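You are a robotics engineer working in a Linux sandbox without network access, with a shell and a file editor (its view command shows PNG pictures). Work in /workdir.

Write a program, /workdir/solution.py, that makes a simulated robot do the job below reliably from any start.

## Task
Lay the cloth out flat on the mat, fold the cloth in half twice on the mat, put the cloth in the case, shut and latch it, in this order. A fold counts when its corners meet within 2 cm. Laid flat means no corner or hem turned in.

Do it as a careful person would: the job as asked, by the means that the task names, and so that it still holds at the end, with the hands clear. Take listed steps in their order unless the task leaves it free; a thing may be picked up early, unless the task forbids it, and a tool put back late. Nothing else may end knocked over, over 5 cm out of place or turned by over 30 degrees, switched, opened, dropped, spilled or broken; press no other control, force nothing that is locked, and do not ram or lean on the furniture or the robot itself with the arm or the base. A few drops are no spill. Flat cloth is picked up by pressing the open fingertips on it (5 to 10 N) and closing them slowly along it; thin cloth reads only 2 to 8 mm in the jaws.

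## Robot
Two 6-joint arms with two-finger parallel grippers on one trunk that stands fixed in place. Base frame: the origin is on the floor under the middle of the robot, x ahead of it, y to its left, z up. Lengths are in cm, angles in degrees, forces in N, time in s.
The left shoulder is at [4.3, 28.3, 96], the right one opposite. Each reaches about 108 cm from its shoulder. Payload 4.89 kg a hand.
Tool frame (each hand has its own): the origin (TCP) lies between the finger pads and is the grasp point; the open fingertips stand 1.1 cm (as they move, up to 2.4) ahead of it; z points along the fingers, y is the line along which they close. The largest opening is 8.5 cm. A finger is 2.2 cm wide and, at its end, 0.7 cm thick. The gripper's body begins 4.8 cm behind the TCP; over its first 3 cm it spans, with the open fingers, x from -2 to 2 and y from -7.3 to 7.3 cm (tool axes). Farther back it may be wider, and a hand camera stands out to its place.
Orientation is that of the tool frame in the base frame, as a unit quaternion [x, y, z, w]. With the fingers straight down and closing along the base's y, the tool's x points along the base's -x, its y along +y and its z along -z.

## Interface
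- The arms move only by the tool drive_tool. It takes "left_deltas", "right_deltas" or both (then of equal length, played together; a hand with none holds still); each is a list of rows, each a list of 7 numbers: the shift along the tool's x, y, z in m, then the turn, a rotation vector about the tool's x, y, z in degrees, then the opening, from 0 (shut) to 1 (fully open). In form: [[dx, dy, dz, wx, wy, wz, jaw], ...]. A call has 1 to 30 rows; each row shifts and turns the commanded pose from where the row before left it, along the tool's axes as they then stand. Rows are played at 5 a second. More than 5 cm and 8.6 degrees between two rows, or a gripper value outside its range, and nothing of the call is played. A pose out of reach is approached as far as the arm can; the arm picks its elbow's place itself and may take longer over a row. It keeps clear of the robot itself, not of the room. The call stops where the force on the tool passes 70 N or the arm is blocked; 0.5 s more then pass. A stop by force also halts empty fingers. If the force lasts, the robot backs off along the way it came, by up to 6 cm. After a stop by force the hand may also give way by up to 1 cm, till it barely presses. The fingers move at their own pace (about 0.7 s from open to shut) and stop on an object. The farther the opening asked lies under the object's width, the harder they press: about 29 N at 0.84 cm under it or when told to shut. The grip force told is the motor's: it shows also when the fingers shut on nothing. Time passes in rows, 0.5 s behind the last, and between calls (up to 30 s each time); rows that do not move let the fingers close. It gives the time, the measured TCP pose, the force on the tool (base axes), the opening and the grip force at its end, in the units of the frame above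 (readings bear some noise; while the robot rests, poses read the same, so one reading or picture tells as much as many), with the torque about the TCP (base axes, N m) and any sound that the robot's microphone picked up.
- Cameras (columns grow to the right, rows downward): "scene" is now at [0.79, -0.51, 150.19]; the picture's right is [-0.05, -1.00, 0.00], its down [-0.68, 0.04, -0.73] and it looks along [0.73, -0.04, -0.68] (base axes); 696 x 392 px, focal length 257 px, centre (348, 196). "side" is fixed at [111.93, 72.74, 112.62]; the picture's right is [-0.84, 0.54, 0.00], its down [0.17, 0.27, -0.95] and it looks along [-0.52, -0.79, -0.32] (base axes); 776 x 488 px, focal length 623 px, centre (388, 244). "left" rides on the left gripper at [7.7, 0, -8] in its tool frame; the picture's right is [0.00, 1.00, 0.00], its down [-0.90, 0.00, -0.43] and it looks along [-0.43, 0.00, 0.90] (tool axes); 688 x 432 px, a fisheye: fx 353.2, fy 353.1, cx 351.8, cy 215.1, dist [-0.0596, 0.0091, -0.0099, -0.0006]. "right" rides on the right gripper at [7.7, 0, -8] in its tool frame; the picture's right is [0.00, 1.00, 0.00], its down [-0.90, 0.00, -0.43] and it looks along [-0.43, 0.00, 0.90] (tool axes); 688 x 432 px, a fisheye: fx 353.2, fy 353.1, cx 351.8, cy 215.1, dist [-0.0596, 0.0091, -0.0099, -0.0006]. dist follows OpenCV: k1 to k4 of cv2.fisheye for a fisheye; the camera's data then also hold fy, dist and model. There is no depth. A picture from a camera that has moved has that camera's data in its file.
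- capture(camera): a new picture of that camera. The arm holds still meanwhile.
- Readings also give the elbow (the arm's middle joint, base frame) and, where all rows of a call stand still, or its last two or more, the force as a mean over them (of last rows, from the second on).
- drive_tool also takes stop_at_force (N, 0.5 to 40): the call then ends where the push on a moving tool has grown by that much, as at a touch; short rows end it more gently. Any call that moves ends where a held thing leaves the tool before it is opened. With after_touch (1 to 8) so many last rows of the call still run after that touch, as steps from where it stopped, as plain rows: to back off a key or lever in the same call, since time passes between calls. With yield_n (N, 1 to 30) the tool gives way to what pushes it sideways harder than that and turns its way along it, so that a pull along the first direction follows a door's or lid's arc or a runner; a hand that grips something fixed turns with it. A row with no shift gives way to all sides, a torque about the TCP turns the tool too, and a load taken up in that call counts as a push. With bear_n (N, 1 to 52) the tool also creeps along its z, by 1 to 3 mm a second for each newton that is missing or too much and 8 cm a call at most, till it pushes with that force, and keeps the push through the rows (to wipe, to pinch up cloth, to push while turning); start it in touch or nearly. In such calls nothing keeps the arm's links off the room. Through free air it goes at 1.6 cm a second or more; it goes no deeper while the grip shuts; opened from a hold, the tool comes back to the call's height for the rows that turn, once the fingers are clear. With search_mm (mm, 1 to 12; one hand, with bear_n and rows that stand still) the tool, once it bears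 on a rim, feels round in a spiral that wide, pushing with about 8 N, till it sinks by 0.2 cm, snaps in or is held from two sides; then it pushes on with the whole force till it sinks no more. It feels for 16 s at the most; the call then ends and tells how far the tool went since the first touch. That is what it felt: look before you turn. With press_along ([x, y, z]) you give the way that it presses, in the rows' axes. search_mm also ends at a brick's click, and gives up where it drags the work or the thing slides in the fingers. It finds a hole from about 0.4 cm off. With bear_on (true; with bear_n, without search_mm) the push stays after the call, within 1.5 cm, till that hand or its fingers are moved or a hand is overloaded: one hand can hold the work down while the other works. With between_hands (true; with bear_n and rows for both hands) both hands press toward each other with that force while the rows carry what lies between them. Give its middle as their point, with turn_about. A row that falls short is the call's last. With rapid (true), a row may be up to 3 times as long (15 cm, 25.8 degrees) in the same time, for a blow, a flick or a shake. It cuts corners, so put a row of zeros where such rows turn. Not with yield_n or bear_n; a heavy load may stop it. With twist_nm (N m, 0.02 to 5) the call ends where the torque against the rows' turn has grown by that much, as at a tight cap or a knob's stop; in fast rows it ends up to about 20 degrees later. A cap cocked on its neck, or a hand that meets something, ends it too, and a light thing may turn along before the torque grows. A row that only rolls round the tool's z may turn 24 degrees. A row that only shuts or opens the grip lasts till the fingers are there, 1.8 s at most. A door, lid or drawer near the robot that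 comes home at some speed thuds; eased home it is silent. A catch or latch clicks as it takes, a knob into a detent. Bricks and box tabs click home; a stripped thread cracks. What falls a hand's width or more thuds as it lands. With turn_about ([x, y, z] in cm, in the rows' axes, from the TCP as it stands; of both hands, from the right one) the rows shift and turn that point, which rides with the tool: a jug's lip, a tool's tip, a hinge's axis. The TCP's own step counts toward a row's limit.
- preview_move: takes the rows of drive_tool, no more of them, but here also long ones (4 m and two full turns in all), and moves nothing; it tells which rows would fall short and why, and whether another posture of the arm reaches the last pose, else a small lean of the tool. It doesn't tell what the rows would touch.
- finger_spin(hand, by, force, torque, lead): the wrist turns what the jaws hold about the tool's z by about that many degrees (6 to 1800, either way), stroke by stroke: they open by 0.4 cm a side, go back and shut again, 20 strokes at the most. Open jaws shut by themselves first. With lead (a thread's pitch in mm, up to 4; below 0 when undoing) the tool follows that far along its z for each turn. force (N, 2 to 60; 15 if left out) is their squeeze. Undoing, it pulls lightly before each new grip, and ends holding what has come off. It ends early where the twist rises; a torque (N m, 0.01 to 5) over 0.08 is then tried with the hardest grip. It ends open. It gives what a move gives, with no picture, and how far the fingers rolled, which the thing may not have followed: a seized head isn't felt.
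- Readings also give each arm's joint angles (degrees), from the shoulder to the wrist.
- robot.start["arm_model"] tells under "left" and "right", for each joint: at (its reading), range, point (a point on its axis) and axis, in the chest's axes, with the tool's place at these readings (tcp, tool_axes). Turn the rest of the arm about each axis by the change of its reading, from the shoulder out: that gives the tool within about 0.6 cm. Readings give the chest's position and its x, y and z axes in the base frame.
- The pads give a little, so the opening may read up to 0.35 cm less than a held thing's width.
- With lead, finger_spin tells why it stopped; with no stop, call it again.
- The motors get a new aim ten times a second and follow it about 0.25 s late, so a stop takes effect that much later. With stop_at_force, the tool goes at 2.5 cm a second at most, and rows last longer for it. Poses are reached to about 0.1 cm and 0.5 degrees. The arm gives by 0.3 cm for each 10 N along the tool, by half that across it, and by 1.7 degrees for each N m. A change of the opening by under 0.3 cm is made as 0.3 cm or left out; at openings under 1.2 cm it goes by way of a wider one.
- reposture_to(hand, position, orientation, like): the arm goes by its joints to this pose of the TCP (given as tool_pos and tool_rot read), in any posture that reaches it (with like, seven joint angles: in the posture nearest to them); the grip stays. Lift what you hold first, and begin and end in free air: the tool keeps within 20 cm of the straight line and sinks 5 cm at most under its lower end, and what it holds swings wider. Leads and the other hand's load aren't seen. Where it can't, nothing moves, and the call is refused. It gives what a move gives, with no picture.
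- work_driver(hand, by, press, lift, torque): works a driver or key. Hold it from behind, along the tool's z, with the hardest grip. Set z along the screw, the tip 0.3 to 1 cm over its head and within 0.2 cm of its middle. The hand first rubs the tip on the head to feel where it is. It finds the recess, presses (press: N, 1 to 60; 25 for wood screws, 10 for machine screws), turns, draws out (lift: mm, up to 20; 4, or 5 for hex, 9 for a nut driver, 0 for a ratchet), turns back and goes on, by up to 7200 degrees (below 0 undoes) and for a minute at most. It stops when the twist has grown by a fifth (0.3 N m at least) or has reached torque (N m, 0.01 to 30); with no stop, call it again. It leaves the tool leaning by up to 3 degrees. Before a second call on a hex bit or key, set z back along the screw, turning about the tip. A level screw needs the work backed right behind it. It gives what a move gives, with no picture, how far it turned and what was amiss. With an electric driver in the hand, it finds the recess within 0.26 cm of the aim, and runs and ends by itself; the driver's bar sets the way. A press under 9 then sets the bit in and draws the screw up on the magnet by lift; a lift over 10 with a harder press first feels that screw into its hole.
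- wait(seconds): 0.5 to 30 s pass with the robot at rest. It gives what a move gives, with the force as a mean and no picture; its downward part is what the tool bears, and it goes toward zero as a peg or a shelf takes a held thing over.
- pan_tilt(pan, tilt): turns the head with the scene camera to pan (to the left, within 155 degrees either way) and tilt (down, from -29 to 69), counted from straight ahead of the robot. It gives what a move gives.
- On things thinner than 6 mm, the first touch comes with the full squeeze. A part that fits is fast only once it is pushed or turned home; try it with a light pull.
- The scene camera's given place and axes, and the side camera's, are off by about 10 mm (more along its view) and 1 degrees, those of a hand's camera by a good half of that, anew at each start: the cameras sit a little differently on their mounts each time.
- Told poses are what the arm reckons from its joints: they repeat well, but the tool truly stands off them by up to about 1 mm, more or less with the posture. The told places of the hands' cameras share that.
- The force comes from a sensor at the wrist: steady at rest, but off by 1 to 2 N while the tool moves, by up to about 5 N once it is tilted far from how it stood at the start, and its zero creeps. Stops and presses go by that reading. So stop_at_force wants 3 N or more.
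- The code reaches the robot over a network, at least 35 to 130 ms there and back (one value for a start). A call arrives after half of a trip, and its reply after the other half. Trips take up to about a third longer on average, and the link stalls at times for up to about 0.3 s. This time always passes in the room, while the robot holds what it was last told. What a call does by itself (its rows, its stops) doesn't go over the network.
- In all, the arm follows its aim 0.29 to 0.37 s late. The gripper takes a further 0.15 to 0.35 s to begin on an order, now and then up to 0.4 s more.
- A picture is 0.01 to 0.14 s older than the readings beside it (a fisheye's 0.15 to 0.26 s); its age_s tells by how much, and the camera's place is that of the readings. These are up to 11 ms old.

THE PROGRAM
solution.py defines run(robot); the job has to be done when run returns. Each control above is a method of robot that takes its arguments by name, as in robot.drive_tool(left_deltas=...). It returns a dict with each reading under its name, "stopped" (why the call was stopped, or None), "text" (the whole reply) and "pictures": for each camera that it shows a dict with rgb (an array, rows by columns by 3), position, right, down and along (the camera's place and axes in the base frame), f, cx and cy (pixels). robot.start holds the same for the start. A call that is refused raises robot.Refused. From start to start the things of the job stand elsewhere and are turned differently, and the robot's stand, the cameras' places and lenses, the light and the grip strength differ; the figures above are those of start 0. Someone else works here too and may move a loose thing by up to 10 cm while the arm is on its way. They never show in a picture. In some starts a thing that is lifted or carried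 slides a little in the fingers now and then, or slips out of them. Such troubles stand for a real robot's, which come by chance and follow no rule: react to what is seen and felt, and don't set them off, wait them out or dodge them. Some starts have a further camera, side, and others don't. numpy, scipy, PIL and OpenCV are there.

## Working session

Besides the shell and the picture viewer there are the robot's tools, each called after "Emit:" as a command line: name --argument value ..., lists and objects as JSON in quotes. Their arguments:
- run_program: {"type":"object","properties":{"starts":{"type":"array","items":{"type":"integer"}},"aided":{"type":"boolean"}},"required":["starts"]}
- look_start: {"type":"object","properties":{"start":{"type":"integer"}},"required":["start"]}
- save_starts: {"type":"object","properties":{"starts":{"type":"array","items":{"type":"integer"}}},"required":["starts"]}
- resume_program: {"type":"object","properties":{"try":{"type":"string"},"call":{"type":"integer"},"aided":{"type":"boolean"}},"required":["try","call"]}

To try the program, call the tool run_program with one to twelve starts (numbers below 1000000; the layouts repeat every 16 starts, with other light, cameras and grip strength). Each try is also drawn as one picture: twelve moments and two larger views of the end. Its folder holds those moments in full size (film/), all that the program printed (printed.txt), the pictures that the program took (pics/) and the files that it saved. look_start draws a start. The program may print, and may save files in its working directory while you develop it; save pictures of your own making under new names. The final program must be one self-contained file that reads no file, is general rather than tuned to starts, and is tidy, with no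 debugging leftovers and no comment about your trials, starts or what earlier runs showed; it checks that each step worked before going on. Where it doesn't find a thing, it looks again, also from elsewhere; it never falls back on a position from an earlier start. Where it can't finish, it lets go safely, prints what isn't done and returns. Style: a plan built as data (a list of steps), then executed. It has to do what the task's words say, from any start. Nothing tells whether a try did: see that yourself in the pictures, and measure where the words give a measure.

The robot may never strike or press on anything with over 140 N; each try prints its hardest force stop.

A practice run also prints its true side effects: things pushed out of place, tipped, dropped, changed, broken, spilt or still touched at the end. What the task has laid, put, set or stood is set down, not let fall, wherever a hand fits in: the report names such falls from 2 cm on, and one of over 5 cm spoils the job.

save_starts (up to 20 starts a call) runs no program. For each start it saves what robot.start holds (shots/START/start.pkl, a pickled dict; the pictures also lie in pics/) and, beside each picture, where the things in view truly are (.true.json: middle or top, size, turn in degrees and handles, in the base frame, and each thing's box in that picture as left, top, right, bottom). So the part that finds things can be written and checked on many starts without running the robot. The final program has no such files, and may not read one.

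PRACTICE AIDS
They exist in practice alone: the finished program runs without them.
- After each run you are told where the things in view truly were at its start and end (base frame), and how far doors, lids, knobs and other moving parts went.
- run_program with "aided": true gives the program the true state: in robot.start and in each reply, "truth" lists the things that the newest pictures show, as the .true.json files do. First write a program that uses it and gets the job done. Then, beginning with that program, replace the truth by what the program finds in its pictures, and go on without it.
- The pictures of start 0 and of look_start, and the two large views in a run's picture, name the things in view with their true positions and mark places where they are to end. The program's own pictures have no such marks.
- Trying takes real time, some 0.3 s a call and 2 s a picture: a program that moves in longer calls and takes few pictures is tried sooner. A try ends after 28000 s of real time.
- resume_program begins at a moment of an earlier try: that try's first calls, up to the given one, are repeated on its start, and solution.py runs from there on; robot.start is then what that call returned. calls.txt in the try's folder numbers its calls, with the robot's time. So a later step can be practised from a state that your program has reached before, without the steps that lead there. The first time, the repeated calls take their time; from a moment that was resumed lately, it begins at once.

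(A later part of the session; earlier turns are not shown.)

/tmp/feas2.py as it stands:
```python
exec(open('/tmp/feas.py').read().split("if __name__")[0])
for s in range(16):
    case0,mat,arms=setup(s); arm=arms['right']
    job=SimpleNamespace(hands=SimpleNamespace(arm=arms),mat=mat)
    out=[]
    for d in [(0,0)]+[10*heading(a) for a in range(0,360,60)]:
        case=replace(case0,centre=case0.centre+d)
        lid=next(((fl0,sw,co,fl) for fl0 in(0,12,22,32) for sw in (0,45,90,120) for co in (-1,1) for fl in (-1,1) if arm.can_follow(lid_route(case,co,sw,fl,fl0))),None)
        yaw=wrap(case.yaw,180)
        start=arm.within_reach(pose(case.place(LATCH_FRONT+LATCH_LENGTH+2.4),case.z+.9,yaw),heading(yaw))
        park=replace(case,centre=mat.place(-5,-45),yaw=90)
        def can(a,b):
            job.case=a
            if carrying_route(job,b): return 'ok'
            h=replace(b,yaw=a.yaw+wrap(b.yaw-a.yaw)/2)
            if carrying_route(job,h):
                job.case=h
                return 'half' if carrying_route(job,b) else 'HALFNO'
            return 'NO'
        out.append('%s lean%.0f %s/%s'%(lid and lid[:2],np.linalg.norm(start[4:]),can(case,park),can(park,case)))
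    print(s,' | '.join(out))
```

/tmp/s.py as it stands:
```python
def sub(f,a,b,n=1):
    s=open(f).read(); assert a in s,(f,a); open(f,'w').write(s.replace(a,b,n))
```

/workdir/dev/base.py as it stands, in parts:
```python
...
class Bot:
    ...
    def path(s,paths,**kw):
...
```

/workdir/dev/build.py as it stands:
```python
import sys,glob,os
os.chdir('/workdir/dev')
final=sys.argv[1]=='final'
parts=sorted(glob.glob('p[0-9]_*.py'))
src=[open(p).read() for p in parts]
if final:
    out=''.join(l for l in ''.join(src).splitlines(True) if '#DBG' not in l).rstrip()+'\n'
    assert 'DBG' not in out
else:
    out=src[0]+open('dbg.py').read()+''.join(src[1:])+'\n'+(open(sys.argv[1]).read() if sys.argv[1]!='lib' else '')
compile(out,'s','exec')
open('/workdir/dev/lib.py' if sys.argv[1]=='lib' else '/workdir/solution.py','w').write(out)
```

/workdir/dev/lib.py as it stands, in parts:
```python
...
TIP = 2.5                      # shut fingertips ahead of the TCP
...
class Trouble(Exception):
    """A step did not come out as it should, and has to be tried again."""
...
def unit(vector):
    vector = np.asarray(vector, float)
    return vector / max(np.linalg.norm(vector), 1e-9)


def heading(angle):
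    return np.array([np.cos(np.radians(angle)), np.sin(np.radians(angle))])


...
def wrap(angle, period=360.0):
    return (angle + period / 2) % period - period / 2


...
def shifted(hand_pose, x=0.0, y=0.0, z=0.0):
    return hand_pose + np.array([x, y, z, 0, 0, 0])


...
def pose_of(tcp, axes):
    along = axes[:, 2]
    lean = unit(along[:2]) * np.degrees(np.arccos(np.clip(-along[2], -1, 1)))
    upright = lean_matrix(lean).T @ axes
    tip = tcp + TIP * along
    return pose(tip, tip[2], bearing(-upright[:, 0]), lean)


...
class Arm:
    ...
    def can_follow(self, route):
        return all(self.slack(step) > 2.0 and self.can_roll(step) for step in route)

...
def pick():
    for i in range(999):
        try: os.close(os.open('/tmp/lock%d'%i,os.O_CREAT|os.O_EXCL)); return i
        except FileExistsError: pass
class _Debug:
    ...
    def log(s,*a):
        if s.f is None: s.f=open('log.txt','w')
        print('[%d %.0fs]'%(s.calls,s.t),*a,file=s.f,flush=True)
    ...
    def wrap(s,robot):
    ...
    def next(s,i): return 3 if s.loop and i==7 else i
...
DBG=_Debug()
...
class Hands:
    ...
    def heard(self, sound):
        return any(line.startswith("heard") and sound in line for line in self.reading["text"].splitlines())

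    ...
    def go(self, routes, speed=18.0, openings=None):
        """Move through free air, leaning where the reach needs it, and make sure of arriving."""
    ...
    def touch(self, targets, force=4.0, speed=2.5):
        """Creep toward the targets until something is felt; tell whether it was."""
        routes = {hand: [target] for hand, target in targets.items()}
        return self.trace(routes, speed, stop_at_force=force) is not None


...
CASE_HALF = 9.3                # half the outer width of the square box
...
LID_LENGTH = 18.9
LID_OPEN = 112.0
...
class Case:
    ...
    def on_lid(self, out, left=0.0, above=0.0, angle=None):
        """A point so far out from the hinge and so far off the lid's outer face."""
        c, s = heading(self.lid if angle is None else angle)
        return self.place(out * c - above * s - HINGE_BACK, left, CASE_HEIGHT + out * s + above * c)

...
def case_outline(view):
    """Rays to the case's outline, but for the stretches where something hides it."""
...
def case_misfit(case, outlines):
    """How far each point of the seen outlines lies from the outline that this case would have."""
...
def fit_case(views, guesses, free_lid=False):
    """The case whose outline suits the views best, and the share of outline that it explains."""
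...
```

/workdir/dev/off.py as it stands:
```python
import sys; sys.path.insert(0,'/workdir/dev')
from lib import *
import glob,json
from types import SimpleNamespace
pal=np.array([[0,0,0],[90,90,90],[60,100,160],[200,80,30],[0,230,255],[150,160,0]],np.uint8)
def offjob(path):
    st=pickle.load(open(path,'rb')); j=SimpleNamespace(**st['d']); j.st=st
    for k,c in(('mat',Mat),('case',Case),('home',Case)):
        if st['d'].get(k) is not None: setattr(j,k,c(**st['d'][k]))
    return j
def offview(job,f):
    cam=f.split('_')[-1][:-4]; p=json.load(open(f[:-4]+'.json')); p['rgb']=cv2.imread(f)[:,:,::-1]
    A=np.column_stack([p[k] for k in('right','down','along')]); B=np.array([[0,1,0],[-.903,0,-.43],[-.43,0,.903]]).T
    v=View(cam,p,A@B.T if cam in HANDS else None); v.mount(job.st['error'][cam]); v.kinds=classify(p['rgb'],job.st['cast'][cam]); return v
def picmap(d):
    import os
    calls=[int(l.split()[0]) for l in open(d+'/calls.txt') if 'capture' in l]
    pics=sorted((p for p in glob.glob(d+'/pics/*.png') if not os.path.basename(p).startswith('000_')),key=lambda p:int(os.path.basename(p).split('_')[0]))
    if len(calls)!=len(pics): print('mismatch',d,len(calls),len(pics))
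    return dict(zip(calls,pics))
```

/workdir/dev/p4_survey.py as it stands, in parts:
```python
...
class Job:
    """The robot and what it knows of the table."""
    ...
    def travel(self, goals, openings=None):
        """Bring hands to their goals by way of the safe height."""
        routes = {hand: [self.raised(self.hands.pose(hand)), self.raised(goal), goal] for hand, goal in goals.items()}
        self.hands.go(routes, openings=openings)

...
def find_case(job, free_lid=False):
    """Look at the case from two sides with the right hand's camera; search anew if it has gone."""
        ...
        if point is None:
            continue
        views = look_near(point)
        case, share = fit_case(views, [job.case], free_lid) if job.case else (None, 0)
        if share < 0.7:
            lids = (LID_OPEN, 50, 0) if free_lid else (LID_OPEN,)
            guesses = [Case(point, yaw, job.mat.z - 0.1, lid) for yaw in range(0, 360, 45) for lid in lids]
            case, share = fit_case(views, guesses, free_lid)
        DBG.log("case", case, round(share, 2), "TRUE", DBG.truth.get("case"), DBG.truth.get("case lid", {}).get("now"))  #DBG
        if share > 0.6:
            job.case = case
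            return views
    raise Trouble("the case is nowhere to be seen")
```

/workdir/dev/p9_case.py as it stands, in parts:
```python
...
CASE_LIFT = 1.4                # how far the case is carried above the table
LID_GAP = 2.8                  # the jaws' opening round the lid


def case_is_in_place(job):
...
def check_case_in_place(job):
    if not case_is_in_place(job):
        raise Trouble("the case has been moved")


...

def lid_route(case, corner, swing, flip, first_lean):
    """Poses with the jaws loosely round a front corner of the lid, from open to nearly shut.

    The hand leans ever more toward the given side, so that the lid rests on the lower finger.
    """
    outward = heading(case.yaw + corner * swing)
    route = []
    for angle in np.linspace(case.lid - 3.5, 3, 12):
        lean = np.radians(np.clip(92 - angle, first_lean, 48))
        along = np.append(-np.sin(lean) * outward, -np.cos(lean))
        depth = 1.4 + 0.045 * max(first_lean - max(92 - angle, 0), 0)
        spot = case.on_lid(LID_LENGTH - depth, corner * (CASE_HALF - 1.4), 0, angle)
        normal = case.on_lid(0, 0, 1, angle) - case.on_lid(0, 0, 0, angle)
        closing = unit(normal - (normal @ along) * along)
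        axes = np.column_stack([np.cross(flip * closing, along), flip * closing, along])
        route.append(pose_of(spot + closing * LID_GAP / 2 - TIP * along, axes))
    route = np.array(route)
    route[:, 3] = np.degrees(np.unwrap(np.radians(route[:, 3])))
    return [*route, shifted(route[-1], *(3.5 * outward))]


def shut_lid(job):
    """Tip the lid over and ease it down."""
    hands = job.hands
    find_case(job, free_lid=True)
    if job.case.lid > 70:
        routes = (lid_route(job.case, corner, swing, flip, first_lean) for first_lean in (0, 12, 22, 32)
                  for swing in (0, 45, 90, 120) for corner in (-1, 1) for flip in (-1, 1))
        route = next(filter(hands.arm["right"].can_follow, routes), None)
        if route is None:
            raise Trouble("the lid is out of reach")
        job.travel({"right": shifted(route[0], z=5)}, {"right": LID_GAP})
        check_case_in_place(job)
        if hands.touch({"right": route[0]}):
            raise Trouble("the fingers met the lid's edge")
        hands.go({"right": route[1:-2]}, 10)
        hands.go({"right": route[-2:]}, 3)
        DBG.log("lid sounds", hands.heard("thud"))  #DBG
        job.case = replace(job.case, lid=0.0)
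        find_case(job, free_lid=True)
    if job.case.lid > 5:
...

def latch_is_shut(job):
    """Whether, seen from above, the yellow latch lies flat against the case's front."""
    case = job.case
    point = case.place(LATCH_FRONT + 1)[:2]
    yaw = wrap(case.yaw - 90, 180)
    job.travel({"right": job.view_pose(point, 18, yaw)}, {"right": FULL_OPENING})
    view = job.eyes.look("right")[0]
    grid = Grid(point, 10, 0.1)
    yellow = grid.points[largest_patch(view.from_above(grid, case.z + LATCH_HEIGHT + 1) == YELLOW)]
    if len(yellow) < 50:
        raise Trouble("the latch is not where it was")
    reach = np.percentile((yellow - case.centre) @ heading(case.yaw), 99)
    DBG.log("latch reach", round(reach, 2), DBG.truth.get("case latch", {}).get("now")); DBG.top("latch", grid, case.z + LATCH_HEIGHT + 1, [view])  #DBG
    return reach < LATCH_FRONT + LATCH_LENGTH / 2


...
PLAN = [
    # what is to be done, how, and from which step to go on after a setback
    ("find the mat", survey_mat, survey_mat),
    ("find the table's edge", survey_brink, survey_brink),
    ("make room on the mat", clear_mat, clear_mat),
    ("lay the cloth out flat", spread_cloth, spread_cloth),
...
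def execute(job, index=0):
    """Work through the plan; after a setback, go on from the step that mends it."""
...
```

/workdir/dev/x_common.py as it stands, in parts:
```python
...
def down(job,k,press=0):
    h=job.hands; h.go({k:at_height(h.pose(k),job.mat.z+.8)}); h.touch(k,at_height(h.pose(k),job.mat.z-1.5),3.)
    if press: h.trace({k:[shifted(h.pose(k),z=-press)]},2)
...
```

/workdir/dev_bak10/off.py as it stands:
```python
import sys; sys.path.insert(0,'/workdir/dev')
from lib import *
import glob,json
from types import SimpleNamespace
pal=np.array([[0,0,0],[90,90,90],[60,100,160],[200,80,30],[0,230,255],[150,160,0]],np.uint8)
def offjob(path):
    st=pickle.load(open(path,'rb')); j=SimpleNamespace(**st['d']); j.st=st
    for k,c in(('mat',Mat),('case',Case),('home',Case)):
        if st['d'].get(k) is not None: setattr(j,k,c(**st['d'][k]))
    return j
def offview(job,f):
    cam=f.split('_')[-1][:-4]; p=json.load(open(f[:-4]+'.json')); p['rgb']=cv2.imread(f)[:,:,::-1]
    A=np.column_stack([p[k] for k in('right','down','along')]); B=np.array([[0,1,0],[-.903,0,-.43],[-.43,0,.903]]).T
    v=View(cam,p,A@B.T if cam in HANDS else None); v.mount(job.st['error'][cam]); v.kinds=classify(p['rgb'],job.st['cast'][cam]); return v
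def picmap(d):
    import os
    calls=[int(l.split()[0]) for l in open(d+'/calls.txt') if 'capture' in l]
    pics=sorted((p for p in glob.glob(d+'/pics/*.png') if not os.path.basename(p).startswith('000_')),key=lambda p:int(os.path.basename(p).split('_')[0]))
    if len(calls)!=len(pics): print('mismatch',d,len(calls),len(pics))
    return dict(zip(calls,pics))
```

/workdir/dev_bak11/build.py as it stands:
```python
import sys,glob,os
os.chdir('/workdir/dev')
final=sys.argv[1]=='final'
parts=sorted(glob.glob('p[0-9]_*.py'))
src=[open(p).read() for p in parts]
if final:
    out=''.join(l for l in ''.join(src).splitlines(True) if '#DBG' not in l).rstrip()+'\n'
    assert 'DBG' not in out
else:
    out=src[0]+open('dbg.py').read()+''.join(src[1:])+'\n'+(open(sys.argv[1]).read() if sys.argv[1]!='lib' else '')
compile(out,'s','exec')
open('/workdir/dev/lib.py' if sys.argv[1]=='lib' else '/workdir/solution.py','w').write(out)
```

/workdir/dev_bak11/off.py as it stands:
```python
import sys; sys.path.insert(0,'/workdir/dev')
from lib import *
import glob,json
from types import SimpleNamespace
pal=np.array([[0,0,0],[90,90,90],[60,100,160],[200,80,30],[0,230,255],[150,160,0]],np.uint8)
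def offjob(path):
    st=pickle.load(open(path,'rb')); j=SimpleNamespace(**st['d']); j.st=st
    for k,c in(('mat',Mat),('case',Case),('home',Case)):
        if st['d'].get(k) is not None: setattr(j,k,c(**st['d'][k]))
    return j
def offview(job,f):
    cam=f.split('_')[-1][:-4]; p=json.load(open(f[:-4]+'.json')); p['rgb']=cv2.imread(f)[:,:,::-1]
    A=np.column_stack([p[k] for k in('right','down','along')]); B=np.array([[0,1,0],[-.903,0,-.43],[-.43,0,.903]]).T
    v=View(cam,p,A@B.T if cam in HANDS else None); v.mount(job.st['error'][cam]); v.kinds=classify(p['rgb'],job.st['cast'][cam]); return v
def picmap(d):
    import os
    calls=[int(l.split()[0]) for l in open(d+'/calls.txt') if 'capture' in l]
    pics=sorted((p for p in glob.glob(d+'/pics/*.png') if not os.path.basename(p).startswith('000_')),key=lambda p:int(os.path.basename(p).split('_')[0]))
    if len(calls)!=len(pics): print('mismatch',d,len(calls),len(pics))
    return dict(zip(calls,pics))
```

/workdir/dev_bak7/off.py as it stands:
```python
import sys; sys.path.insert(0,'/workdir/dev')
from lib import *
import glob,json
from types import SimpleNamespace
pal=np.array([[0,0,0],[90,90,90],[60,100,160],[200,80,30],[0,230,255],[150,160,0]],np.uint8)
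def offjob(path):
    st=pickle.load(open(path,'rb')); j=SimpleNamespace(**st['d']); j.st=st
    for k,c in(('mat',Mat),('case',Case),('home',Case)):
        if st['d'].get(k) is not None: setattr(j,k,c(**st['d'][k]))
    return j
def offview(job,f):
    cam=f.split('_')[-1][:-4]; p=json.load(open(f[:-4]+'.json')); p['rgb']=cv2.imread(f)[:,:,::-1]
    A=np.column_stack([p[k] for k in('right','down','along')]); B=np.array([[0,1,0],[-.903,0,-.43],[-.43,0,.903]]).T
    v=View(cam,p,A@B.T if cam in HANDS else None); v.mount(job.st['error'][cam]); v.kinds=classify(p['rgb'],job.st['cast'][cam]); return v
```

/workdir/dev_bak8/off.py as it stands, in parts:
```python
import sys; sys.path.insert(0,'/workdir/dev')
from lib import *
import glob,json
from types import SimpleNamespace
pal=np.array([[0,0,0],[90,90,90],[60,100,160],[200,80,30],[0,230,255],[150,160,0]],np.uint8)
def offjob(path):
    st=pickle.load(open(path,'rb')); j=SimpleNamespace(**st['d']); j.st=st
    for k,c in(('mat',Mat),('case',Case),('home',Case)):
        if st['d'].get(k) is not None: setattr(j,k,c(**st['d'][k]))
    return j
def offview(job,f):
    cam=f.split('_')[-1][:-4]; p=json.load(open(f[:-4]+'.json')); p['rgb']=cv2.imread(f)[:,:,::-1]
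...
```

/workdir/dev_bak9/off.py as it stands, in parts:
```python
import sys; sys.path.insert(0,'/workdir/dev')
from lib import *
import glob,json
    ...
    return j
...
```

```bash
cd /workdir; for r in 10 14 30 11; do echo == $r; sed -n '/STEP shut the lid/,$p' runs/106_start$r/log.txt | grep -v "  view\|saved" | sed 's/l \[.*| r/r/' | cut -c1-200 | head -30; done; grep -h "CARRY STOP" runs/106*/log.txt
```

```text
== 10
[99 195s] STEP shut the lid
[100 199s]   drive  r [ 76.7 -16.5 118.1 -24.8   3.7  -1.8] w8.53 F[ 0.  -0.2  0.7]  
[103 203s]   drive  r [ 76.6 -39.3 118.2  20.2   3.5   1.7] w8.53 F[ 0.4  0.2 -0.3]  
[105 203s] case Case(centre=array([ 84.93, -29.16]), yaw=np.float64(229.2660736617007), z=np.float64(74.09552993823485), lid=np.float64(110.01413527122577)) 0.9 TRUE {'name': 'case', 'top': [84.7, -29
[106 209s]   drive  r [ 89.2 -12.1 101.5 139.7   8.    8.8] w2.85 F[0.6 0.  0.3]  
[108 209s] in place? 0.71 230
[109 214s]   drive {'stop_at_force': 4.0} r [ 89.2 -12.1  96.6 139.3   8.    9. ] w2.85 F[0.5 0.3 0.2] stopped in row 13 (right hand): the force on the tool changed by as much as was asked; the 
[109 214s] TROUBLE the fingers met the lid's edge
[110 220s]   drive  r [ 49.9 -47.  109.3  -0.   -0.3   0.5] w2.85 F[ 0.3 -0.2  0.4]  
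[110 220s] STEP shut the lid
[111 223s]   drive  r [ 77.  -16.4 118.1 -25.    3.7  -1.8] w8.53 F[ 0.2 -0.5  0.2]  
[114 227s]   drive  r [ 76.6 -39.2 118.3  19.9   3.5   1.3] w8.53 F[ 0.1 -0.4  0.8]  
[116 227s] case Case(centre=array([ 84.93, -29.17]), yaw=np.float64(229.26996604010566), z=np.float64(74.09552993823485), lid=np.float64(110.04060641366797)) 0.91 TRUE {'name': 'case', 'top': [84.7, -
[117 233s]   drive  r [ 89.3 -12.2 101.4 139.    8.    9.2] w2.79 F[ 0.6 -0.1  0.8]  
[119 233s] in place? 0.76 229
[120 238s]   drive {'stop_at_force': 4.0} r [ 89.3 -12.1  96.4 139.5   8.    9.3] w2.85 F[0.7 0.4 0.8]  
[121 242s]   drive  r [ 74.6 -29.1  84.8 138.9  31.3  36.1] w2.85 F[ 0.   0.5 -0.5]  
[122 246s]   drive  r [ 72.  -32.   81.8 139.6  31.4  36.4] w2.79 F[ 1.   0.2 -0.7]  ['heard: thud']
[122 246s] lid sounds True
[123 252s]   drive  r [ 76.6 -17.7 116.9 -11.1   3.2  -1.8] w8.49 F[ 0.3 -0.5  0.3]  
[124 254s]   drive  r [ 77.  -16.4 118.1 -25.    3.4  -1.9] w8.49 F[ 0.1 -0.4  0.2]  
[127 258s]   drive  r [ 76.7 -39.1 118.1  19.7   4.1   1.8] w8.49 F[0.3 0.4 0.2]  
[129 258s] case Case(centre=array([ 84.83, -29.28]), yaw=np.float64(229.19059089639856), z=np.float64(74.09552993823485), lid=np.float64(-1.0440470132441768)) 0.94 TRUE {'name': 'case', 'top': [84.7, 
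[129 258s] STEP latch the lid
[130 263s]   drive  r [ 78.6 -38.5  92.1 -40.9  -0.3  -0. ] w8.49 F[ 0.1 -0.1  0.6]  
[132 263s] latch reach 12.88 75.0
[133 270s]   drive  r [ 74.5 -41.3  83.   49.    0.1   0. ] w0.00 F[0.1 0.  0. ]  
[135 270s] in place? 1.0 54
[136 274s]   drive  r [ 75.2 -40.5  75.   49.    0.1   0.2] w0.00 F[-0.2 -0.1  0.2]  
[137 278s]   drive  r [ 77.6 -37.8  78.8  49.6  -0.2  -0.2] w0.00 F[-2.6 -3.1  0.4]  ['heard: click']
== 14
[131 238s] STEP shut the lid
[132 241s]   drive  r [ 74.8 -29.2 118.2 -24.8   3.6  -1.7] w8.51 F[-0.1 -0.4 -0.4]  
[135 245s]   drive  r [ 74.6 -52.  118.1  19.9   3.7   1.6] w8.51 F[ 0.3  0.3 -0.1]  
[137 245s] case Case(centre=array([ 82.93, -41.83]), yaw=np.float64(206.59926595221296), z=np.float64(74.08006499909003), lid=np.float64(109.53868688952)) 0.87 TRUE {'name': 'case', 'top': [82.5, -41.
[138 251s]   drive  r [ 93.4 -27.8 101.5 116.6  10.9   5.2] w2.75 F[-0.3 -0.1  0.1]  
[140 251s] in place? 0.74 227
[141 255s]   drive {'stop_at_force': 4.0} r [ 93.4 -27.8  97.3 116.6  10.8   5.2] w2.75 F[0.1 0.  0.1] stopped in row 13 (right hand): the force on the tool changed by as much as was asked; the 
[141 255s] TROUBLE the fingers met the lid's edge
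[142 260s]   drive  r [ 49.9 -47.  109.2  -0.1   0.3   0.3] w2.75 F[ 0.2  0.1 -0.3]  
[142 260s] STEP shut the lid
[143 263s]   drive  r [ 75.  -29.  118.  -24.8   3.5  -1.8] w8.48 F[-0.5 -0.1 -0.4]  
[146 267s]   drive  r [ 74.6 -51.9 118.3  20.1   3.7   1. ] w8.48 F[-0.2  0.1  0.2]  
[148 267s] case Case(centre=array([ 82.94, -41.82]), yaw=np.float64(206.62520816901792), z=np.float64(74.08006499909003), lid=np.float64(109.55416624023093)) 0.9 TRUE {'name': 'case', 'top': [82.5, -4
[149 273s]   drive  r [ 93.4 -27.7 101.5 116.3  10.6   5.3] w2.81 F[ 0.1 -0.1  0.4]  
[151 273s] in place? 0.8 225
[152 277s]   drive {'stop_at_force': 4.0} r [ 93.3 -27.7  97.1 116.8  10.6   5.5] w2.81 F[0.7 0.  0. ] stopped in row 13 (right hand): the force on the tool changed by as much as was asked; the 
[152 277s] TROUBLE the fingers met the lid's edge
[153 282s]   drive  r [ 50.  -47.  109.1  -0.    0.3   0.3] w2.81 F[-0.1  0.2  0. ]  
[153 282s] STEP shut the lid
[154 285s]   drive  r [ 75.  -29.1 118.  -25.    3.6  -1.8] w8.51 F[-0.5 -0.1 -0.5]  
[157 289s]   drive  r [ 74.6 -51.9 118.2  19.7   3.6   1.4] w8.51 F[ 0.   0.5 -0.2]  
[159 289s] case Case(centre=array([ 82.93, -41.83]), yaw=np.float64(206.61268195464095), z=np.float64(74.08006499909003), lid=np.float64(109.62624258566213)) 0.88 TRUE {'name': 'case', 'top': [82.5, -
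[160 295s]   drive  r [ 93.2 -27.7 101.5 117.1  10.8   5.2] w2.84 F[0.2 0.3 0.1]  
[162 295s] in place? 0.83 229
[163 299s]   drive {'stop_at_force': 4.0} r [ 93.3 -27.7  97.7 116.6  10.9   5.6] w2.84 F[0.6 0.2 0.2] stopped in row 12 (right hand): the force on the tool changed by as much as was asked; the 
[163 299s] TROUBLE the fingers met the lid's edge
[164 304s]   drive  r [ 50.  -46.9 109.3  -0.1  -0.1  -0.3] w2.84 F[ 0.2  0.4 -0.2]  
[164 304s] STEP shut the lid
[165 307s]   drive  r [ 74.9 -29.1 118.2 -25.1   3.5  -1.2] w8.51 F[-0.3 -0.2 -0.4]  
[168 311s]   drive  r [ 74.7 -51.9 118.3  19.9   4.1   1.4] w8.51 F[ 0.  -0.1 -0.1]  
== 30
[97 186s] STEP shut the lid
[98 190s]   drive  r [ 75.  -29.1 118.1 -25.    3.4  -1.8] w8.51 F[-1.4 -0.4  0.3]  
[101 194s]   drive  r [ 74.7 -51.9 118.1  19.8   3.8   1.6] w8.51 F[-1.   0.6  0. ]  
[103 194s] case Case(centre=array([ 83.07, -41.81]), yaw=np.float64(207.04564244058983), z=np.float64(74.05000999998), lid=np.float64(109.34415007178627)) 0.84 TRUE {'name': 'case', 'top': [82.7, -41.
[104 200s]   drive  r [ 93.2 -27.6 101.5 117.   10.7   5.6] w2.85 F[-0.9  0.6 -0.1]  
[106 200s] in place? 0.53 224
[107 204s]   drive {'stop_at_force': 4.0} r [ 93.4 -27.7  97.8 117.   10.8   5.6] w2.85 F[-1.   1.4  0.5] stopped in row 11 (right hand): the force on the tool changed by as much as was asked; the 
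[107 204s] TROUBLE the fingers met the lid's edge
[108 209s]   drive  r [ 50.  -47.2 109.3   0.2  -0.1  -0.3] w2.85 F[-0.2 -0.2 -0.2]  
[108 209s] STEP shut the lid
[109 212s]   drive  r [ 75.  -29.  118.2 -25.1   3.7  -1.4] w8.51 F[-0.9 -0.1  0.4]  
[112 216s]   drive  r [ 74.9 -51.9 118.2  20.2   3.7   1. ] w8.51 F[-1.2  1.2 -0.2]  
[114 216s] case Case(centre=array([ 83.06, -41.85]), yaw=np.float64(207.1418399358471), z=np.float64(74.05000999998), lid=np.float64(109.57574096836582)) 0.82 TRUE {'name': 'case', 'top': [82.7, -41.9
[115 222s]   drive  r [ 93.4 -27.6 101.6 116.9  10.8   5.7] w2.81 F[-1.4  0.3  0.2]  
[117 222s] in place? 0.53 224
[118 226s]   drive {'stop_at_force': 4.0} r [ 93.4 -27.7  97.9 117.   10.7   5.7] w2.81 F[0.2 0.7 0.8] stopped in row 11 (right hand): the force on the tool changed by as much as was asked; the 
[118 226s] TROUBLE the fingers met the lid's edge
[119 231s]   drive  r [ 50.  -47.2 109.2   0.    0.1  -0.3] w2.81 F[-0.2  1.   0.1]  
[119 231s] STEP shut the lid
[120 234s]   drive  r [ 74.9 -29.  118.2 -25.1   3.5  -1.6] w8.51 F[-1.2 -0.1 -0.4]  
[123 238s]   drive  r [ 74.9 -52.  118.2  20.3   3.8   1.7] w8.51 F[-1.3  0.5  0. ]  
[125 238s] case Case(centre=array([ 83.08, -41.85]), yaw=np.float64(207.04918443546455), z=np.float64(74.05000999998), lid=np.float64(109.32272808504072)) 0.83 TRUE {'name': 'case', 'top': [82.7, -41.
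[126 244s]   drive  r [ 93.3 -27.8 101.3 117.   10.7   5.3] w2.85 F[-1.3  0.4 -0.1]  
[128 244s] in place? 0.52 229
[129 248s]   drive {'stop_at_force': 4.0} r [ 93.4 -27.8  97.9 117.2  10.7   5.4] w2.85 F[-0.7  0.7  0.5] stopped in row 11 (right hand): the force on the tool changed by as much as was asked; the 
[129 248s] TROUBLE the fingers met the lid's edge
[130 253s]   drive  r [ 49.9 -47.  109.1  -0.    0.2   0.1] w2.85 F[-0.6  1.3  0.1]  
[130 253s] STEP shut the lid
[131 256s]   drive  r [ 75.1 -29.1 118.  -25.    3.3  -2. ] w8.51 F[-1.2 -0.6 -0.1]  
[134 260s]   drive  r [ 74.8 -51.9 118.1  20.1   3.8   1.5] w8.51 F[-1.2  0.6 -0.3]  
== 11
[93 177s] STEP shut the lid
[94 181s]   drive  r [ 74.  -19.1 118.3 -25.1   3.8  -1.3] w8.53 F[ 0.  -0.8  0.2]  
[97 185s]   drive  r [ 73.7 -42.  118.4  20.1   3.7   1. ] w8.53 F[-0.1 -0.1  0.1]  
[99 185s] case Case(centre=array([ 82.12, -31.94]), yaw=np.float64(145.8730500361381), z=np.float64(74.12004999950001), lid=np.float64(110.1031748540784)) 0.85 TRUE {'name': 'case', 'top': [81.7, -31.
[100 189s]   drive  r [ 90.9 -47.3 101.8  56.1   3.    0. ] w2.79 F[ 0.1 -0.4  0.6]  
[102 189s] in place? 0.83 259
[103 194s]   drive {'stop_at_force': 4.0} r [ 90.8 -47.4  96.6  56.1  -0.1  -0.2] w2.79 F[ 0.1 -0.3  0.4]  
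[104 198s]   drive  r [ 72.3 -34.6  84.7  55.3  39.6 -27.2] w2.79 F[-0.2 -0.6 -0.2]  
[105 201s]   drive  r [ 69.  -32.6  81.9  55.9  39.8 -26.9] w2.79 F[ 0.8 -1.5 -0.4]  ['heard: thud']
[105 201s] lid sounds True
[106 206s]   drive  r [ 74.1 -19.2 118.2 -24.8   3.5  -1.7] w8.53 F[ 0.  -0.7 -0.1]  
[109 210s]   drive  r [ 73.8 -41.9 118.3  20.1   3.9   1.5] w8.53 F[0.1 0.1 0.3]  
[111 210s] case Case(centre=array([ 81.81, -31.73]), yaw=np.float64(147.35186195046364), z=np.float64(74.12004999950001), lid=np.float64(0.14947448285081325)) 0.91 TRUE {'name': 'case', 'top': [81.7, 
[111 210s] STEP latch the lid
[112 214s]   drive  r [ 73.3 -24.8  92.1  57.1   0.   -0.3] w8.53 F[-0.2 -0.3  0.7]  
[114 214s] latch reach 12.55 75.0
[115 221s]   drive  r [ 68.5 -23.2  83.1 -32.4  -0.2   0.3] w0.00 F[ 0.4 -0.3  0.7]  
[117 221s] in place? 1.0 55
[118 225s]   drive  r [ 69.4 -23.7  75.1 -32.4  -0.2  -0.2] w0.00 F[-0.2  0.   0.3]  
[119 229s]   drive  r [ 72.5 -25.9  78.9 -32.8   0.2  -0.1] w0.00 F[0.  0.2 0.1]  ['heard: click']
[119 229s] click True
[120 231s]   drive  r [ 69.4 -23.7  82.1 -32.8   0.1   0.2] w0.00 F[ 0.2 -0.4  0.3]  
[121 235s]   drive  r [ 73.9 -19.  118.1 -25.    3.6  -1.7] w8.53 F[-0.4 -0.4  0.1]  
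[124 239s]   drive  r [ 73.5 -41.7 118.3  20.2   3.6   1.5] w8.53 F[0.1 0.4 0.3]  
[126 239s] case Case(centre=array([ 81.99, -31.86]), yaw=np.float64(147.27052634505506), z=np.float64(74.12004999950001), lid=0.0) 0.9 TRUE {'name': 'case', 'top': [81.9, -31.9, 74.5], 'size': [18.0, 
[127 243s]   drive  r [ 73.6 -25.   92.2  57.2   0.3  -0.1] w8.53 F[ 0.1 -0.2  0.4]  
[129 243s] latch reach 10.11 0.1
[129 243s] STEP bring the hands clear
[130 248s]   drive  r [ 50.  -47.  109.2   0.1  -0.2   0.3] w8.53 F[0.2 0.1 0. ]  
[130 248s] TRUE cloth end [[82.7, 29.2, 74.1], [76.8, 21.7, 74.1], [63.8, 25.1, 74.1], [79.9, 31.3, 76.6]] top 82.8 d01,12,23,30,02,13=[ 9.5 13.4 17.4  4.3 19.3 10.4] open 0.25
[85 168s] CARRY STOP 0.44 stopped in row 13 (right hand): the force on the tool changed by as much as was asked; the commanded pose now lies on the row's line, as far along as the tool got
[54 104s] CARRY STOP 0.52 stopped in row 10 (right hand): the force on the tool changed by as much as was asked; the commanded pose now lies on the row's line, as far along as the tool got
[100 185s] CARRY STOP 0.65 stopped in row 6 (right hand): the force on the tool changed by as much as was asked; the commanded pose now lies on the row's line, as far along as the tool got
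[87 172s] CARRY STOP 0.32 stopped in row 3 (right hand): the force on the tool changed by as much as was asked; the commanded pose now lies on the row's line, as far along as the tool got
[53 99s] CARRY STOP 0.29 stopped in row 10 (right hand): the force on the tool changed by as much as was asked; the commanded pose now lies on the row's line, as far along as the tool got
[53 103s] CARRY STOP 0.3 stopped in row 13 (right hand): the force on the tool changed by as much as was asked; the commanded pose now lies on the row's line, as far along as the tool got
[86 170s] CARRY STOP 0.32 stopped in row 13 (right hand): the force on the tool changed by as much as was asked; the commanded pose now lies on the row's line, as far along as the tool got
```

View /workdir/runs/106_start14/film.png

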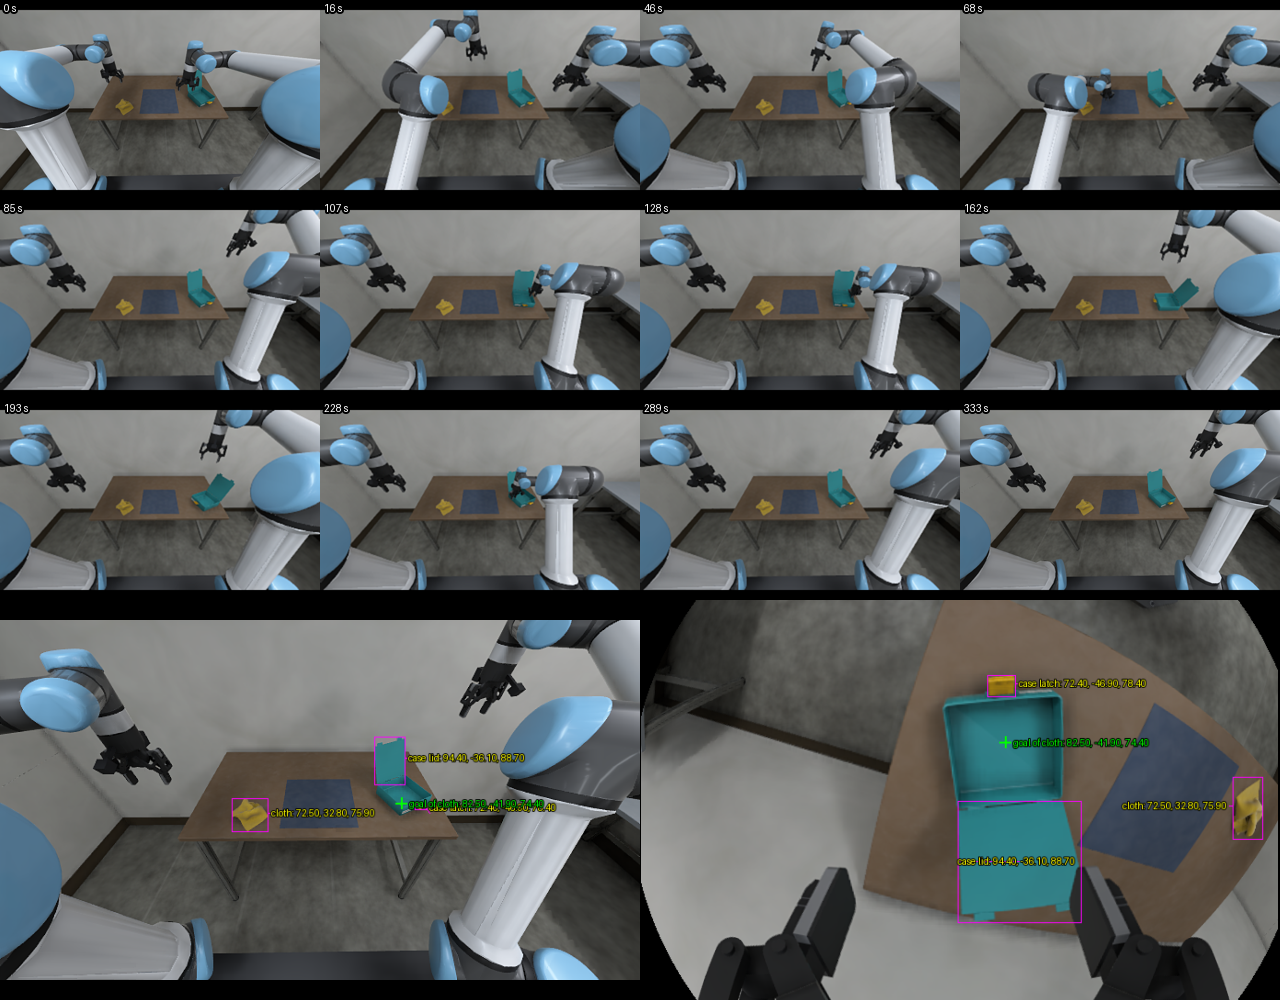

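```bash
cd /workdir; grep -h "in place?" runs/09*/log.txt runs/10*/log.txt | awk '{print $5}' | sort -n | head -30 | tr '\n' ' '; echo; cat > /tmp/lid.py <<'E'
import sys; sys.path.insert(0,'/workdir/dev')
from off import *
import re,ast
DBG.log=lambda *a:None
for d in sorted(glob.glob('/workdir/runs/106_start*')):
    L=open(d+'/log.txt').read().split('\n'); i=next(k for k,l in enumerate(L) if 'STEP shut the lid' in l)
    c0=int(L[i][1:].split()[0]); job=offjob(glob.glob(d+'/state_*_%d.pkl'%c0)[0]); pm=picmap(d)
    calls=[c for c in sorted(pm) if c>c0][:3]; views=[offview(job,pm[c]) for c in calls]
    l=next(l for l in L[i:] if '] case Case' in l); t=ast.literal_eval(l[l.index('TRUE ')+5:l.rindex('}')+1])
    true=Case(np.array(t['top'][:2]),t['yaw']-90,job.case.z,112)
    out=[]
    for free in(True,False):
        c,sh=fit_case(views[:2],[replace(job.case,lid=112.)],free)
        e=(c.on_lid(18.9)-true.on_lid(18.9))[:2]@-heading(true.yaw); ce=(c.centre-true.centre)@-heading(true.yaw)
        v=views[2]; rays=case_outline(v); m=np.abs(case_misfit(c,[(v,rays)]))
        out.append('lid %.1f centre back %.2f edge back %.2f share %.2f close %.2f/%.2f'%(c.lid,ce,e,sh,np.mean(m<.8),np.mean(m<1.3)))
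    print(d[-8:],' | '.join(out))
E
python3 /tmp/lid.py
```

```text
0.0 0.52 0.53 0.53 0.53 0.54 0.54 0.62 0.63 0.71 0.71 0.73 0.73 0.74 0.75 0.75 0.75 0.76 0.76 0.77 0.78 0.78 0.78 0.78 0.79 0.79 0.79 0.8 0.81 0.81 
6_start1 lid 111.8 centre back 0.05 edge back -0.02 share 0.90 close 0.87/0.98 | lid 112.0 centre back 0.01 edge back 0.00 share 0.91 close 0.90/0.98
_start10 lid 110.0 centre back 0.33 edge back -0.28 share 0.90 close 0.71/0.87 | lid 112.0 centre back 0.07 edge back 0.07 share 0.88 close 0.88/0.90
_start11 lid 110.1 centre back 0.43 edge back -0.15 share 0.85 close 0.83/0.92 | lid 112.0 centre back 0.15 edge back 0.15 share 0.83 close 0.92/0.96
_start12 lid 111.2 centre back 0.15 edge back -0.11 share 0.90 close 0.92/0.99 | lid 112.0 centre back 0.01 edge back 0.01 share 0.91 close 0.93/0.99
start135 lid 110.4 centre back 0.19 edge back -0.31 share 0.93 close 0.91/1.00 | lid 112.0 centre back -0.02 edge back -0.02 share 0.89 close 0.84/1.00
_start14 lid 109.5 centre back 0.42 edge back -0.34 share 0.87 close 0.73/0.88 | lid 112.0 centre back 0.30 edge back 0.30 share 0.79 close 0.88/1.00
6_start2 lid 110.9 centre back 0.21 edge back -0.13 share 0.91 close 0.85/0.98 | lid 112.0 centre back -0.06 edge back -0.06 share 0.87 close 0.84/0.97
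_start26 lid 110.1 centre back 0.27 edge back -0.31 share 0.89 close 0.87/0.89 | lid 112.0 centre back 0.04 edge back 0.04 share 0.87 close 0.90/1.00
_start30 lid 109.3 centre back 0.38 edge back -0.45 share 0.84 close 0.53/0.84 | lid 112.0 centre back 0.32 edge back 0.32 share 0.80 close 0.90/1.00
6_start4 lid 112.5 centre back 0.03 edge back 0.18 share 0.90 close 0.86/0.95 | lid 112.0 centre back 0.13 edge back 0.13 share 0.88 close 0.86/0.91
6_start6 lid 110.7 centre back 0.25 edge back -0.16 share 0.90 close 0.92/1.00 | lid 112.0 centre back 0.03 edge back 0.03 share 0.90 close 0.99/1.00
6_start7 lid 110.2 centre back 0.29 edge back -0.26 share 0.90 close 0.86/0.92 | lid 112.0 centre back 0.03 edge back 0.03 share 0.86 close 0.77/0.91
```

```bash
cd /workdir/dev; cat > /tmp/ed.py <<'E'
exec(open('/tmp/s.py').read())
sub('p4_survey.py','''        DBG.log("case", case''','''        if free_lid and abs(case.lid - LID_OPEN) < 6:    # the lid rests on its stop
            case, _ = fit_case(views, [replace(case, lid=LID_OPEN)])
        DBG.log("case", case''')
s=open('p9_case.py').read()
a=s.index('def lid_route'); b=s.index('def latch_is_shut')
s=s[:a]+'''def lid_route(case, corner, swing, flip, first_lean):
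    """Poses with the jaws loosely round a front corner of the lid, from open to nearly shut, and the first one's opening.

    The hand leans ever more toward the given side, so that the lid rests on the lower finger.
    If it has to lean from the start, it takes the lid deeper and comes with wider jaws.
    """
    outward = heading(case.yaw + corner * swing)
    gaps = [LID_GAP + 0.3 + 0.12 * first_lean] + [LID_GAP] * 11
    route = []
    for angle, gap in zip(np.linspace(case.lid - 3.5, 3, len(gaps)), gaps):
        easing = np.clip(92 - angle, 0, 48)
        extra = max(first_lean - easing, 0)
        c, s = heading(easing + extra)
        along = np.append(-s * outward, -c)
        spot = case.on_lid(LID_LENGTH - 1.4 - 0.085 * extra, corner * (CASE_HALF - 1.4), 0, angle)
        normal = case.on_lid(0, 0, 1, angle) - case.on_lid(0, 0, 0, angle)
        closing = unit(normal - (normal @ along) * along)
        axes = np.column_stack([np.cross(flip * closing, along), flip * closing, along])
        route.append(pose_of(spot + closing * gap / 2 - TIP * along, axes))
    route = np.array(route)
    route[:, 3] = np.degrees(np.unwrap(np.radians(route[:, 3])))
    return [*route, shifted(route[-1], *(3.5 * outward))], gaps[0]


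def shut_lid(job):
    """Tip the lid over and ease it down."""
    hands = job.hands
    find_case(job, free_lid=True)
    if job.case.lid > 70:
        options = (lid_route(job.case, corner, swing, flip, first_lean) for first_lean in FIRST_LEANS
                   for swing in (0, 45, 90, 120) for corner in (-1, 1) for flip in (-1, 1))
        route, opening = next((option for option in options if hands.arm["right"].can_follow(option[0])), (None, 0))
        if route is None:
            raise Trouble("the lid is out of reach")
        job.travel({"right": shifted(route[0], z=5.5)}, {"right": opening})
        check_case_in_place(job)
        if hands.touch({"right": route[0]}):
            raise Trouble("the fingers met the lid's edge")
        hands.go({"right": route[1:-2]}, 10, {"right": LID_GAP})
        hands.go({"right": route[-2:]}, 3)
        DBG.log("lid sounds", hands.heard("thud"))  #DBG
        job.case = replace(job.case, lid=0.0)
        find_case(job, free_lid=True)
    if job.case.lid > 5:
        raise Trouble("the lid is not shut")
    job.case = replace(job.case, lid=0.0)


'''+s[b:]
s=s.replace('''LID_GAP = 2.8                  # the jaws' opening round the lid
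''','''LID_GAP = 2.8                  # the jaws' opening round the lid
FIRST_LEANS = (0, 10, 20, 30)  # of the hand that takes the lid, as its reach needs them
''')
open('p9_case.py','w').write(s)
E
python3 /tmp/ed.py; python3 build.py lib; sed -i 's/for fl0 in(0,12,22,32)/for fl0 in FIRST_LEANS/; s/lid_route(case,co,sw,fl,fl0)))/lid_route(case,co,sw,fl,fl0)[0]))/; s/for s in range(16)/for s in (10,11,14)/' /tmp/feas2.py; python3 /tmp/feas2.py
cat > e62.py <<'E'


def run(robot):
    global FIRST_LEANS
    DBG.limit=185
    FIRST_LEANS=[FIRST_LEANS,FIRST_LEANS,(20,30),(30,)][pick()%4]; print(FIRST_LEANS)
    PLAN[:]=[s for s in PLAN if s[1] not in (survey_brink,spread_cloth,fold_first,fold_second,stow_cloth,clear_mat,return_case)]
    try: execute(Job(DBG.wrap(robot)))
    except TimeUp: print('time up')
E
rm -f /tmp/lock*; python3 build.py e62.py; cd /workdir; for s in 14 135 7 2; do echo == $s; grep -B2 -A2 "CARRY STOP" runs/106_start$s/log.txt | sed 's/l \[.*| r/r/' | cut -c1-130; done
```

```text
10 (10, 0) lean0 ok/ok | (30, 0) lean0 ok/ok | (30, 0) lean0 ok/ok | (10, 0) lean0 ok/ok | (0, 0) lean0 ok/ok | (0, 0) lean0 ok/ok | (10, 45) lean0 ok/ok
11 (0, 0) lean0 ok/ok | (20, 45) lean0 ok/ok | (10, 45) lean0 ok/ok | (0, 0) lean0 ok/ok | (0, 0) lean0 ok/ok | (0, 0) lean0 ok/ok | (20, 0) lean0 ok/ok
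14 (10, 0) lean0 ok/ok | (30, 0) lean0 ok/ok | (20, 0) lean0 ok/ok | (0, 0) lean0 ok/ok | (0, 0) lean0 ok/ok | (0, 0) lean0 ok/ok | (20, 0) lean0 ok/ok
== 14
[53 101s]   drive {'stop_at_force': 6.0} r [ 84.5 -51.   78.4   9.5  -0.2   0.6] w0.32 F[ 0.4  0.2 -5.6]  
[54 104s]   drive {'stop_at_force': 6.0} r [ 81.1 -51.7  78.6  -6.8   0.2   0.2] w0.52 F[ 0.4 -0.2  0. ] stopped in row 10 (right 
[54 104s] CARRY STOP 0.52 stopped in row 10 (right hand): the force on the tool changed by as much as was asked; the commanded pos
[55 106s]   drive {'stop_at_force': 8.0} r [ 81.1 -51.7  78.6  -6.8   0.4   0.1] w0.29 F[-1.8 -0.1  2. ] stopped in row 4 (right h
[56 107s]   drive  r [ 81.1 -51.7  78.6  -6.3  -0.1   0. ] w3.01 F[ 0.  -0.   0.3]  
--
[99 183s]   drive {'stop_at_force': 6.0} r [ 69.  -48.1  78.4 -74.    0.2   0. ] w0.32 F[-0.1  0.2 -5.8]  
[100 185s]   drive {'stop_at_force': 6.0} r [ 70.1 -48.9  78.6 -65.6   0.6   0. ] w0.65 F[ 0.5 -0.2 -0.7] stopped in row 6 (right 
[100 185s] CARRY STOP 0.65 stopped in row 6 (right hand): the force on the tool changed by as much as was asked; the commanded pos
[101 186s]   drive {'stop_at_force': 8.0} r [ 70.1 -48.9  78.6 -65.5   0.3   0.1] w0.29 F[-0.3  0.6  0.6] stopped in row 4 (right 
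[102 188s]   drive  r [ 70.1 -48.9  78.6 -65.5   0.4  -0.1] w3.01 F[ 0.3 -0.2  0. ]  
== 135
[84 164s]   drive  r [ 85.5 -66.5  78.5 -90.6   0.4   0.2] w0.33 F[-0.2  0.2 -6.5]  
[85 168s]   drive {'stop_at_force': 6.0} r [ 85.1 -61.7  78.6 -73.5  -0.8  -0.4] w0.44 F[-0.2  0.7 -0.4] stopped in row 13 (right 
[85 168s] CARRY STOP 0.44 stopped in row 13 (right hand): the force on the tool changed by as much as was asked; the commanded pos
[86 169s]   drive {'stop_at_force': 8.0} r [ 85.1 -61.7  78.6 -73.9  -0.2  -0.3] w0.33 F[-0.4  1.   0.5] stopped in row 4 (right h
[87 170s]   drive  r [ 85.1 -61.7  78.6 -72.9  -0.2   0.1] w3.00 F[-0.7  0.2 -0.4]  
== 7
[85 167s]   drive {'stop_at_force': 6.0} r [ 85.3 -61.4  78.6 -73.2  -0.1   0.2] w0.38 F[-0.2  0.  -5.4]  
[86 170s]   drive {'stop_at_force': 6.0} r [ 84.  -56.6  78.8 -56.8  -0.2  -0.7] w0.32 F[-0.5  1.3  0.9] stopped in row 13 (right 
[86 170s] CARRY STOP 0.32 stopped in row 13 (right hand): the force on the tool changed by as much as was asked; the commanded pos
[87 172s]   drive {'stop_at_force': 8.0} r [ 84.  -56.7  78.8 -56.9   0.3  -0.3] w0.32 F[0.1 2.4 0. ] stopped in row 3 (right hand
[88 173s]   drive  r [ 84.1 -56.8  78.8 -55.9   0.4   0.2] w3.01 F[-0.6  0.7  0.2]  
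== 2
[86 170s]   drive  r [ 67.  -56.3  78.6 -90.9   0.2   0.2] w0.29 F[-0.7  0.7  3. ]  
[87 172s]   drive {'stop_at_force': 6.0} r [ 67.1 -56.4  78.6 -89.6   0.2   0.3] w0.32 F[ 2.1 -0.4 -0.1] stopped in row 3 (right h
[87 172s] CARRY STOP 0.32 stopped in row 3 (right hand): the force on the tool changed by as much as was asked; the commanded pose
[88 173s]   drive {'stop_at_force': 8.0} r [ 67.1 -56.3  78.6 -89.6   0.1   0.2] w0.32 F[0.2 0.2 0.8] stopped in row 4 (right hand
[89 174s]   drive  r [ 67.1 -56.4  78.6 -90.1   0.2   0.3] w3.01 F[-0.1  0.1  0.2]  
```

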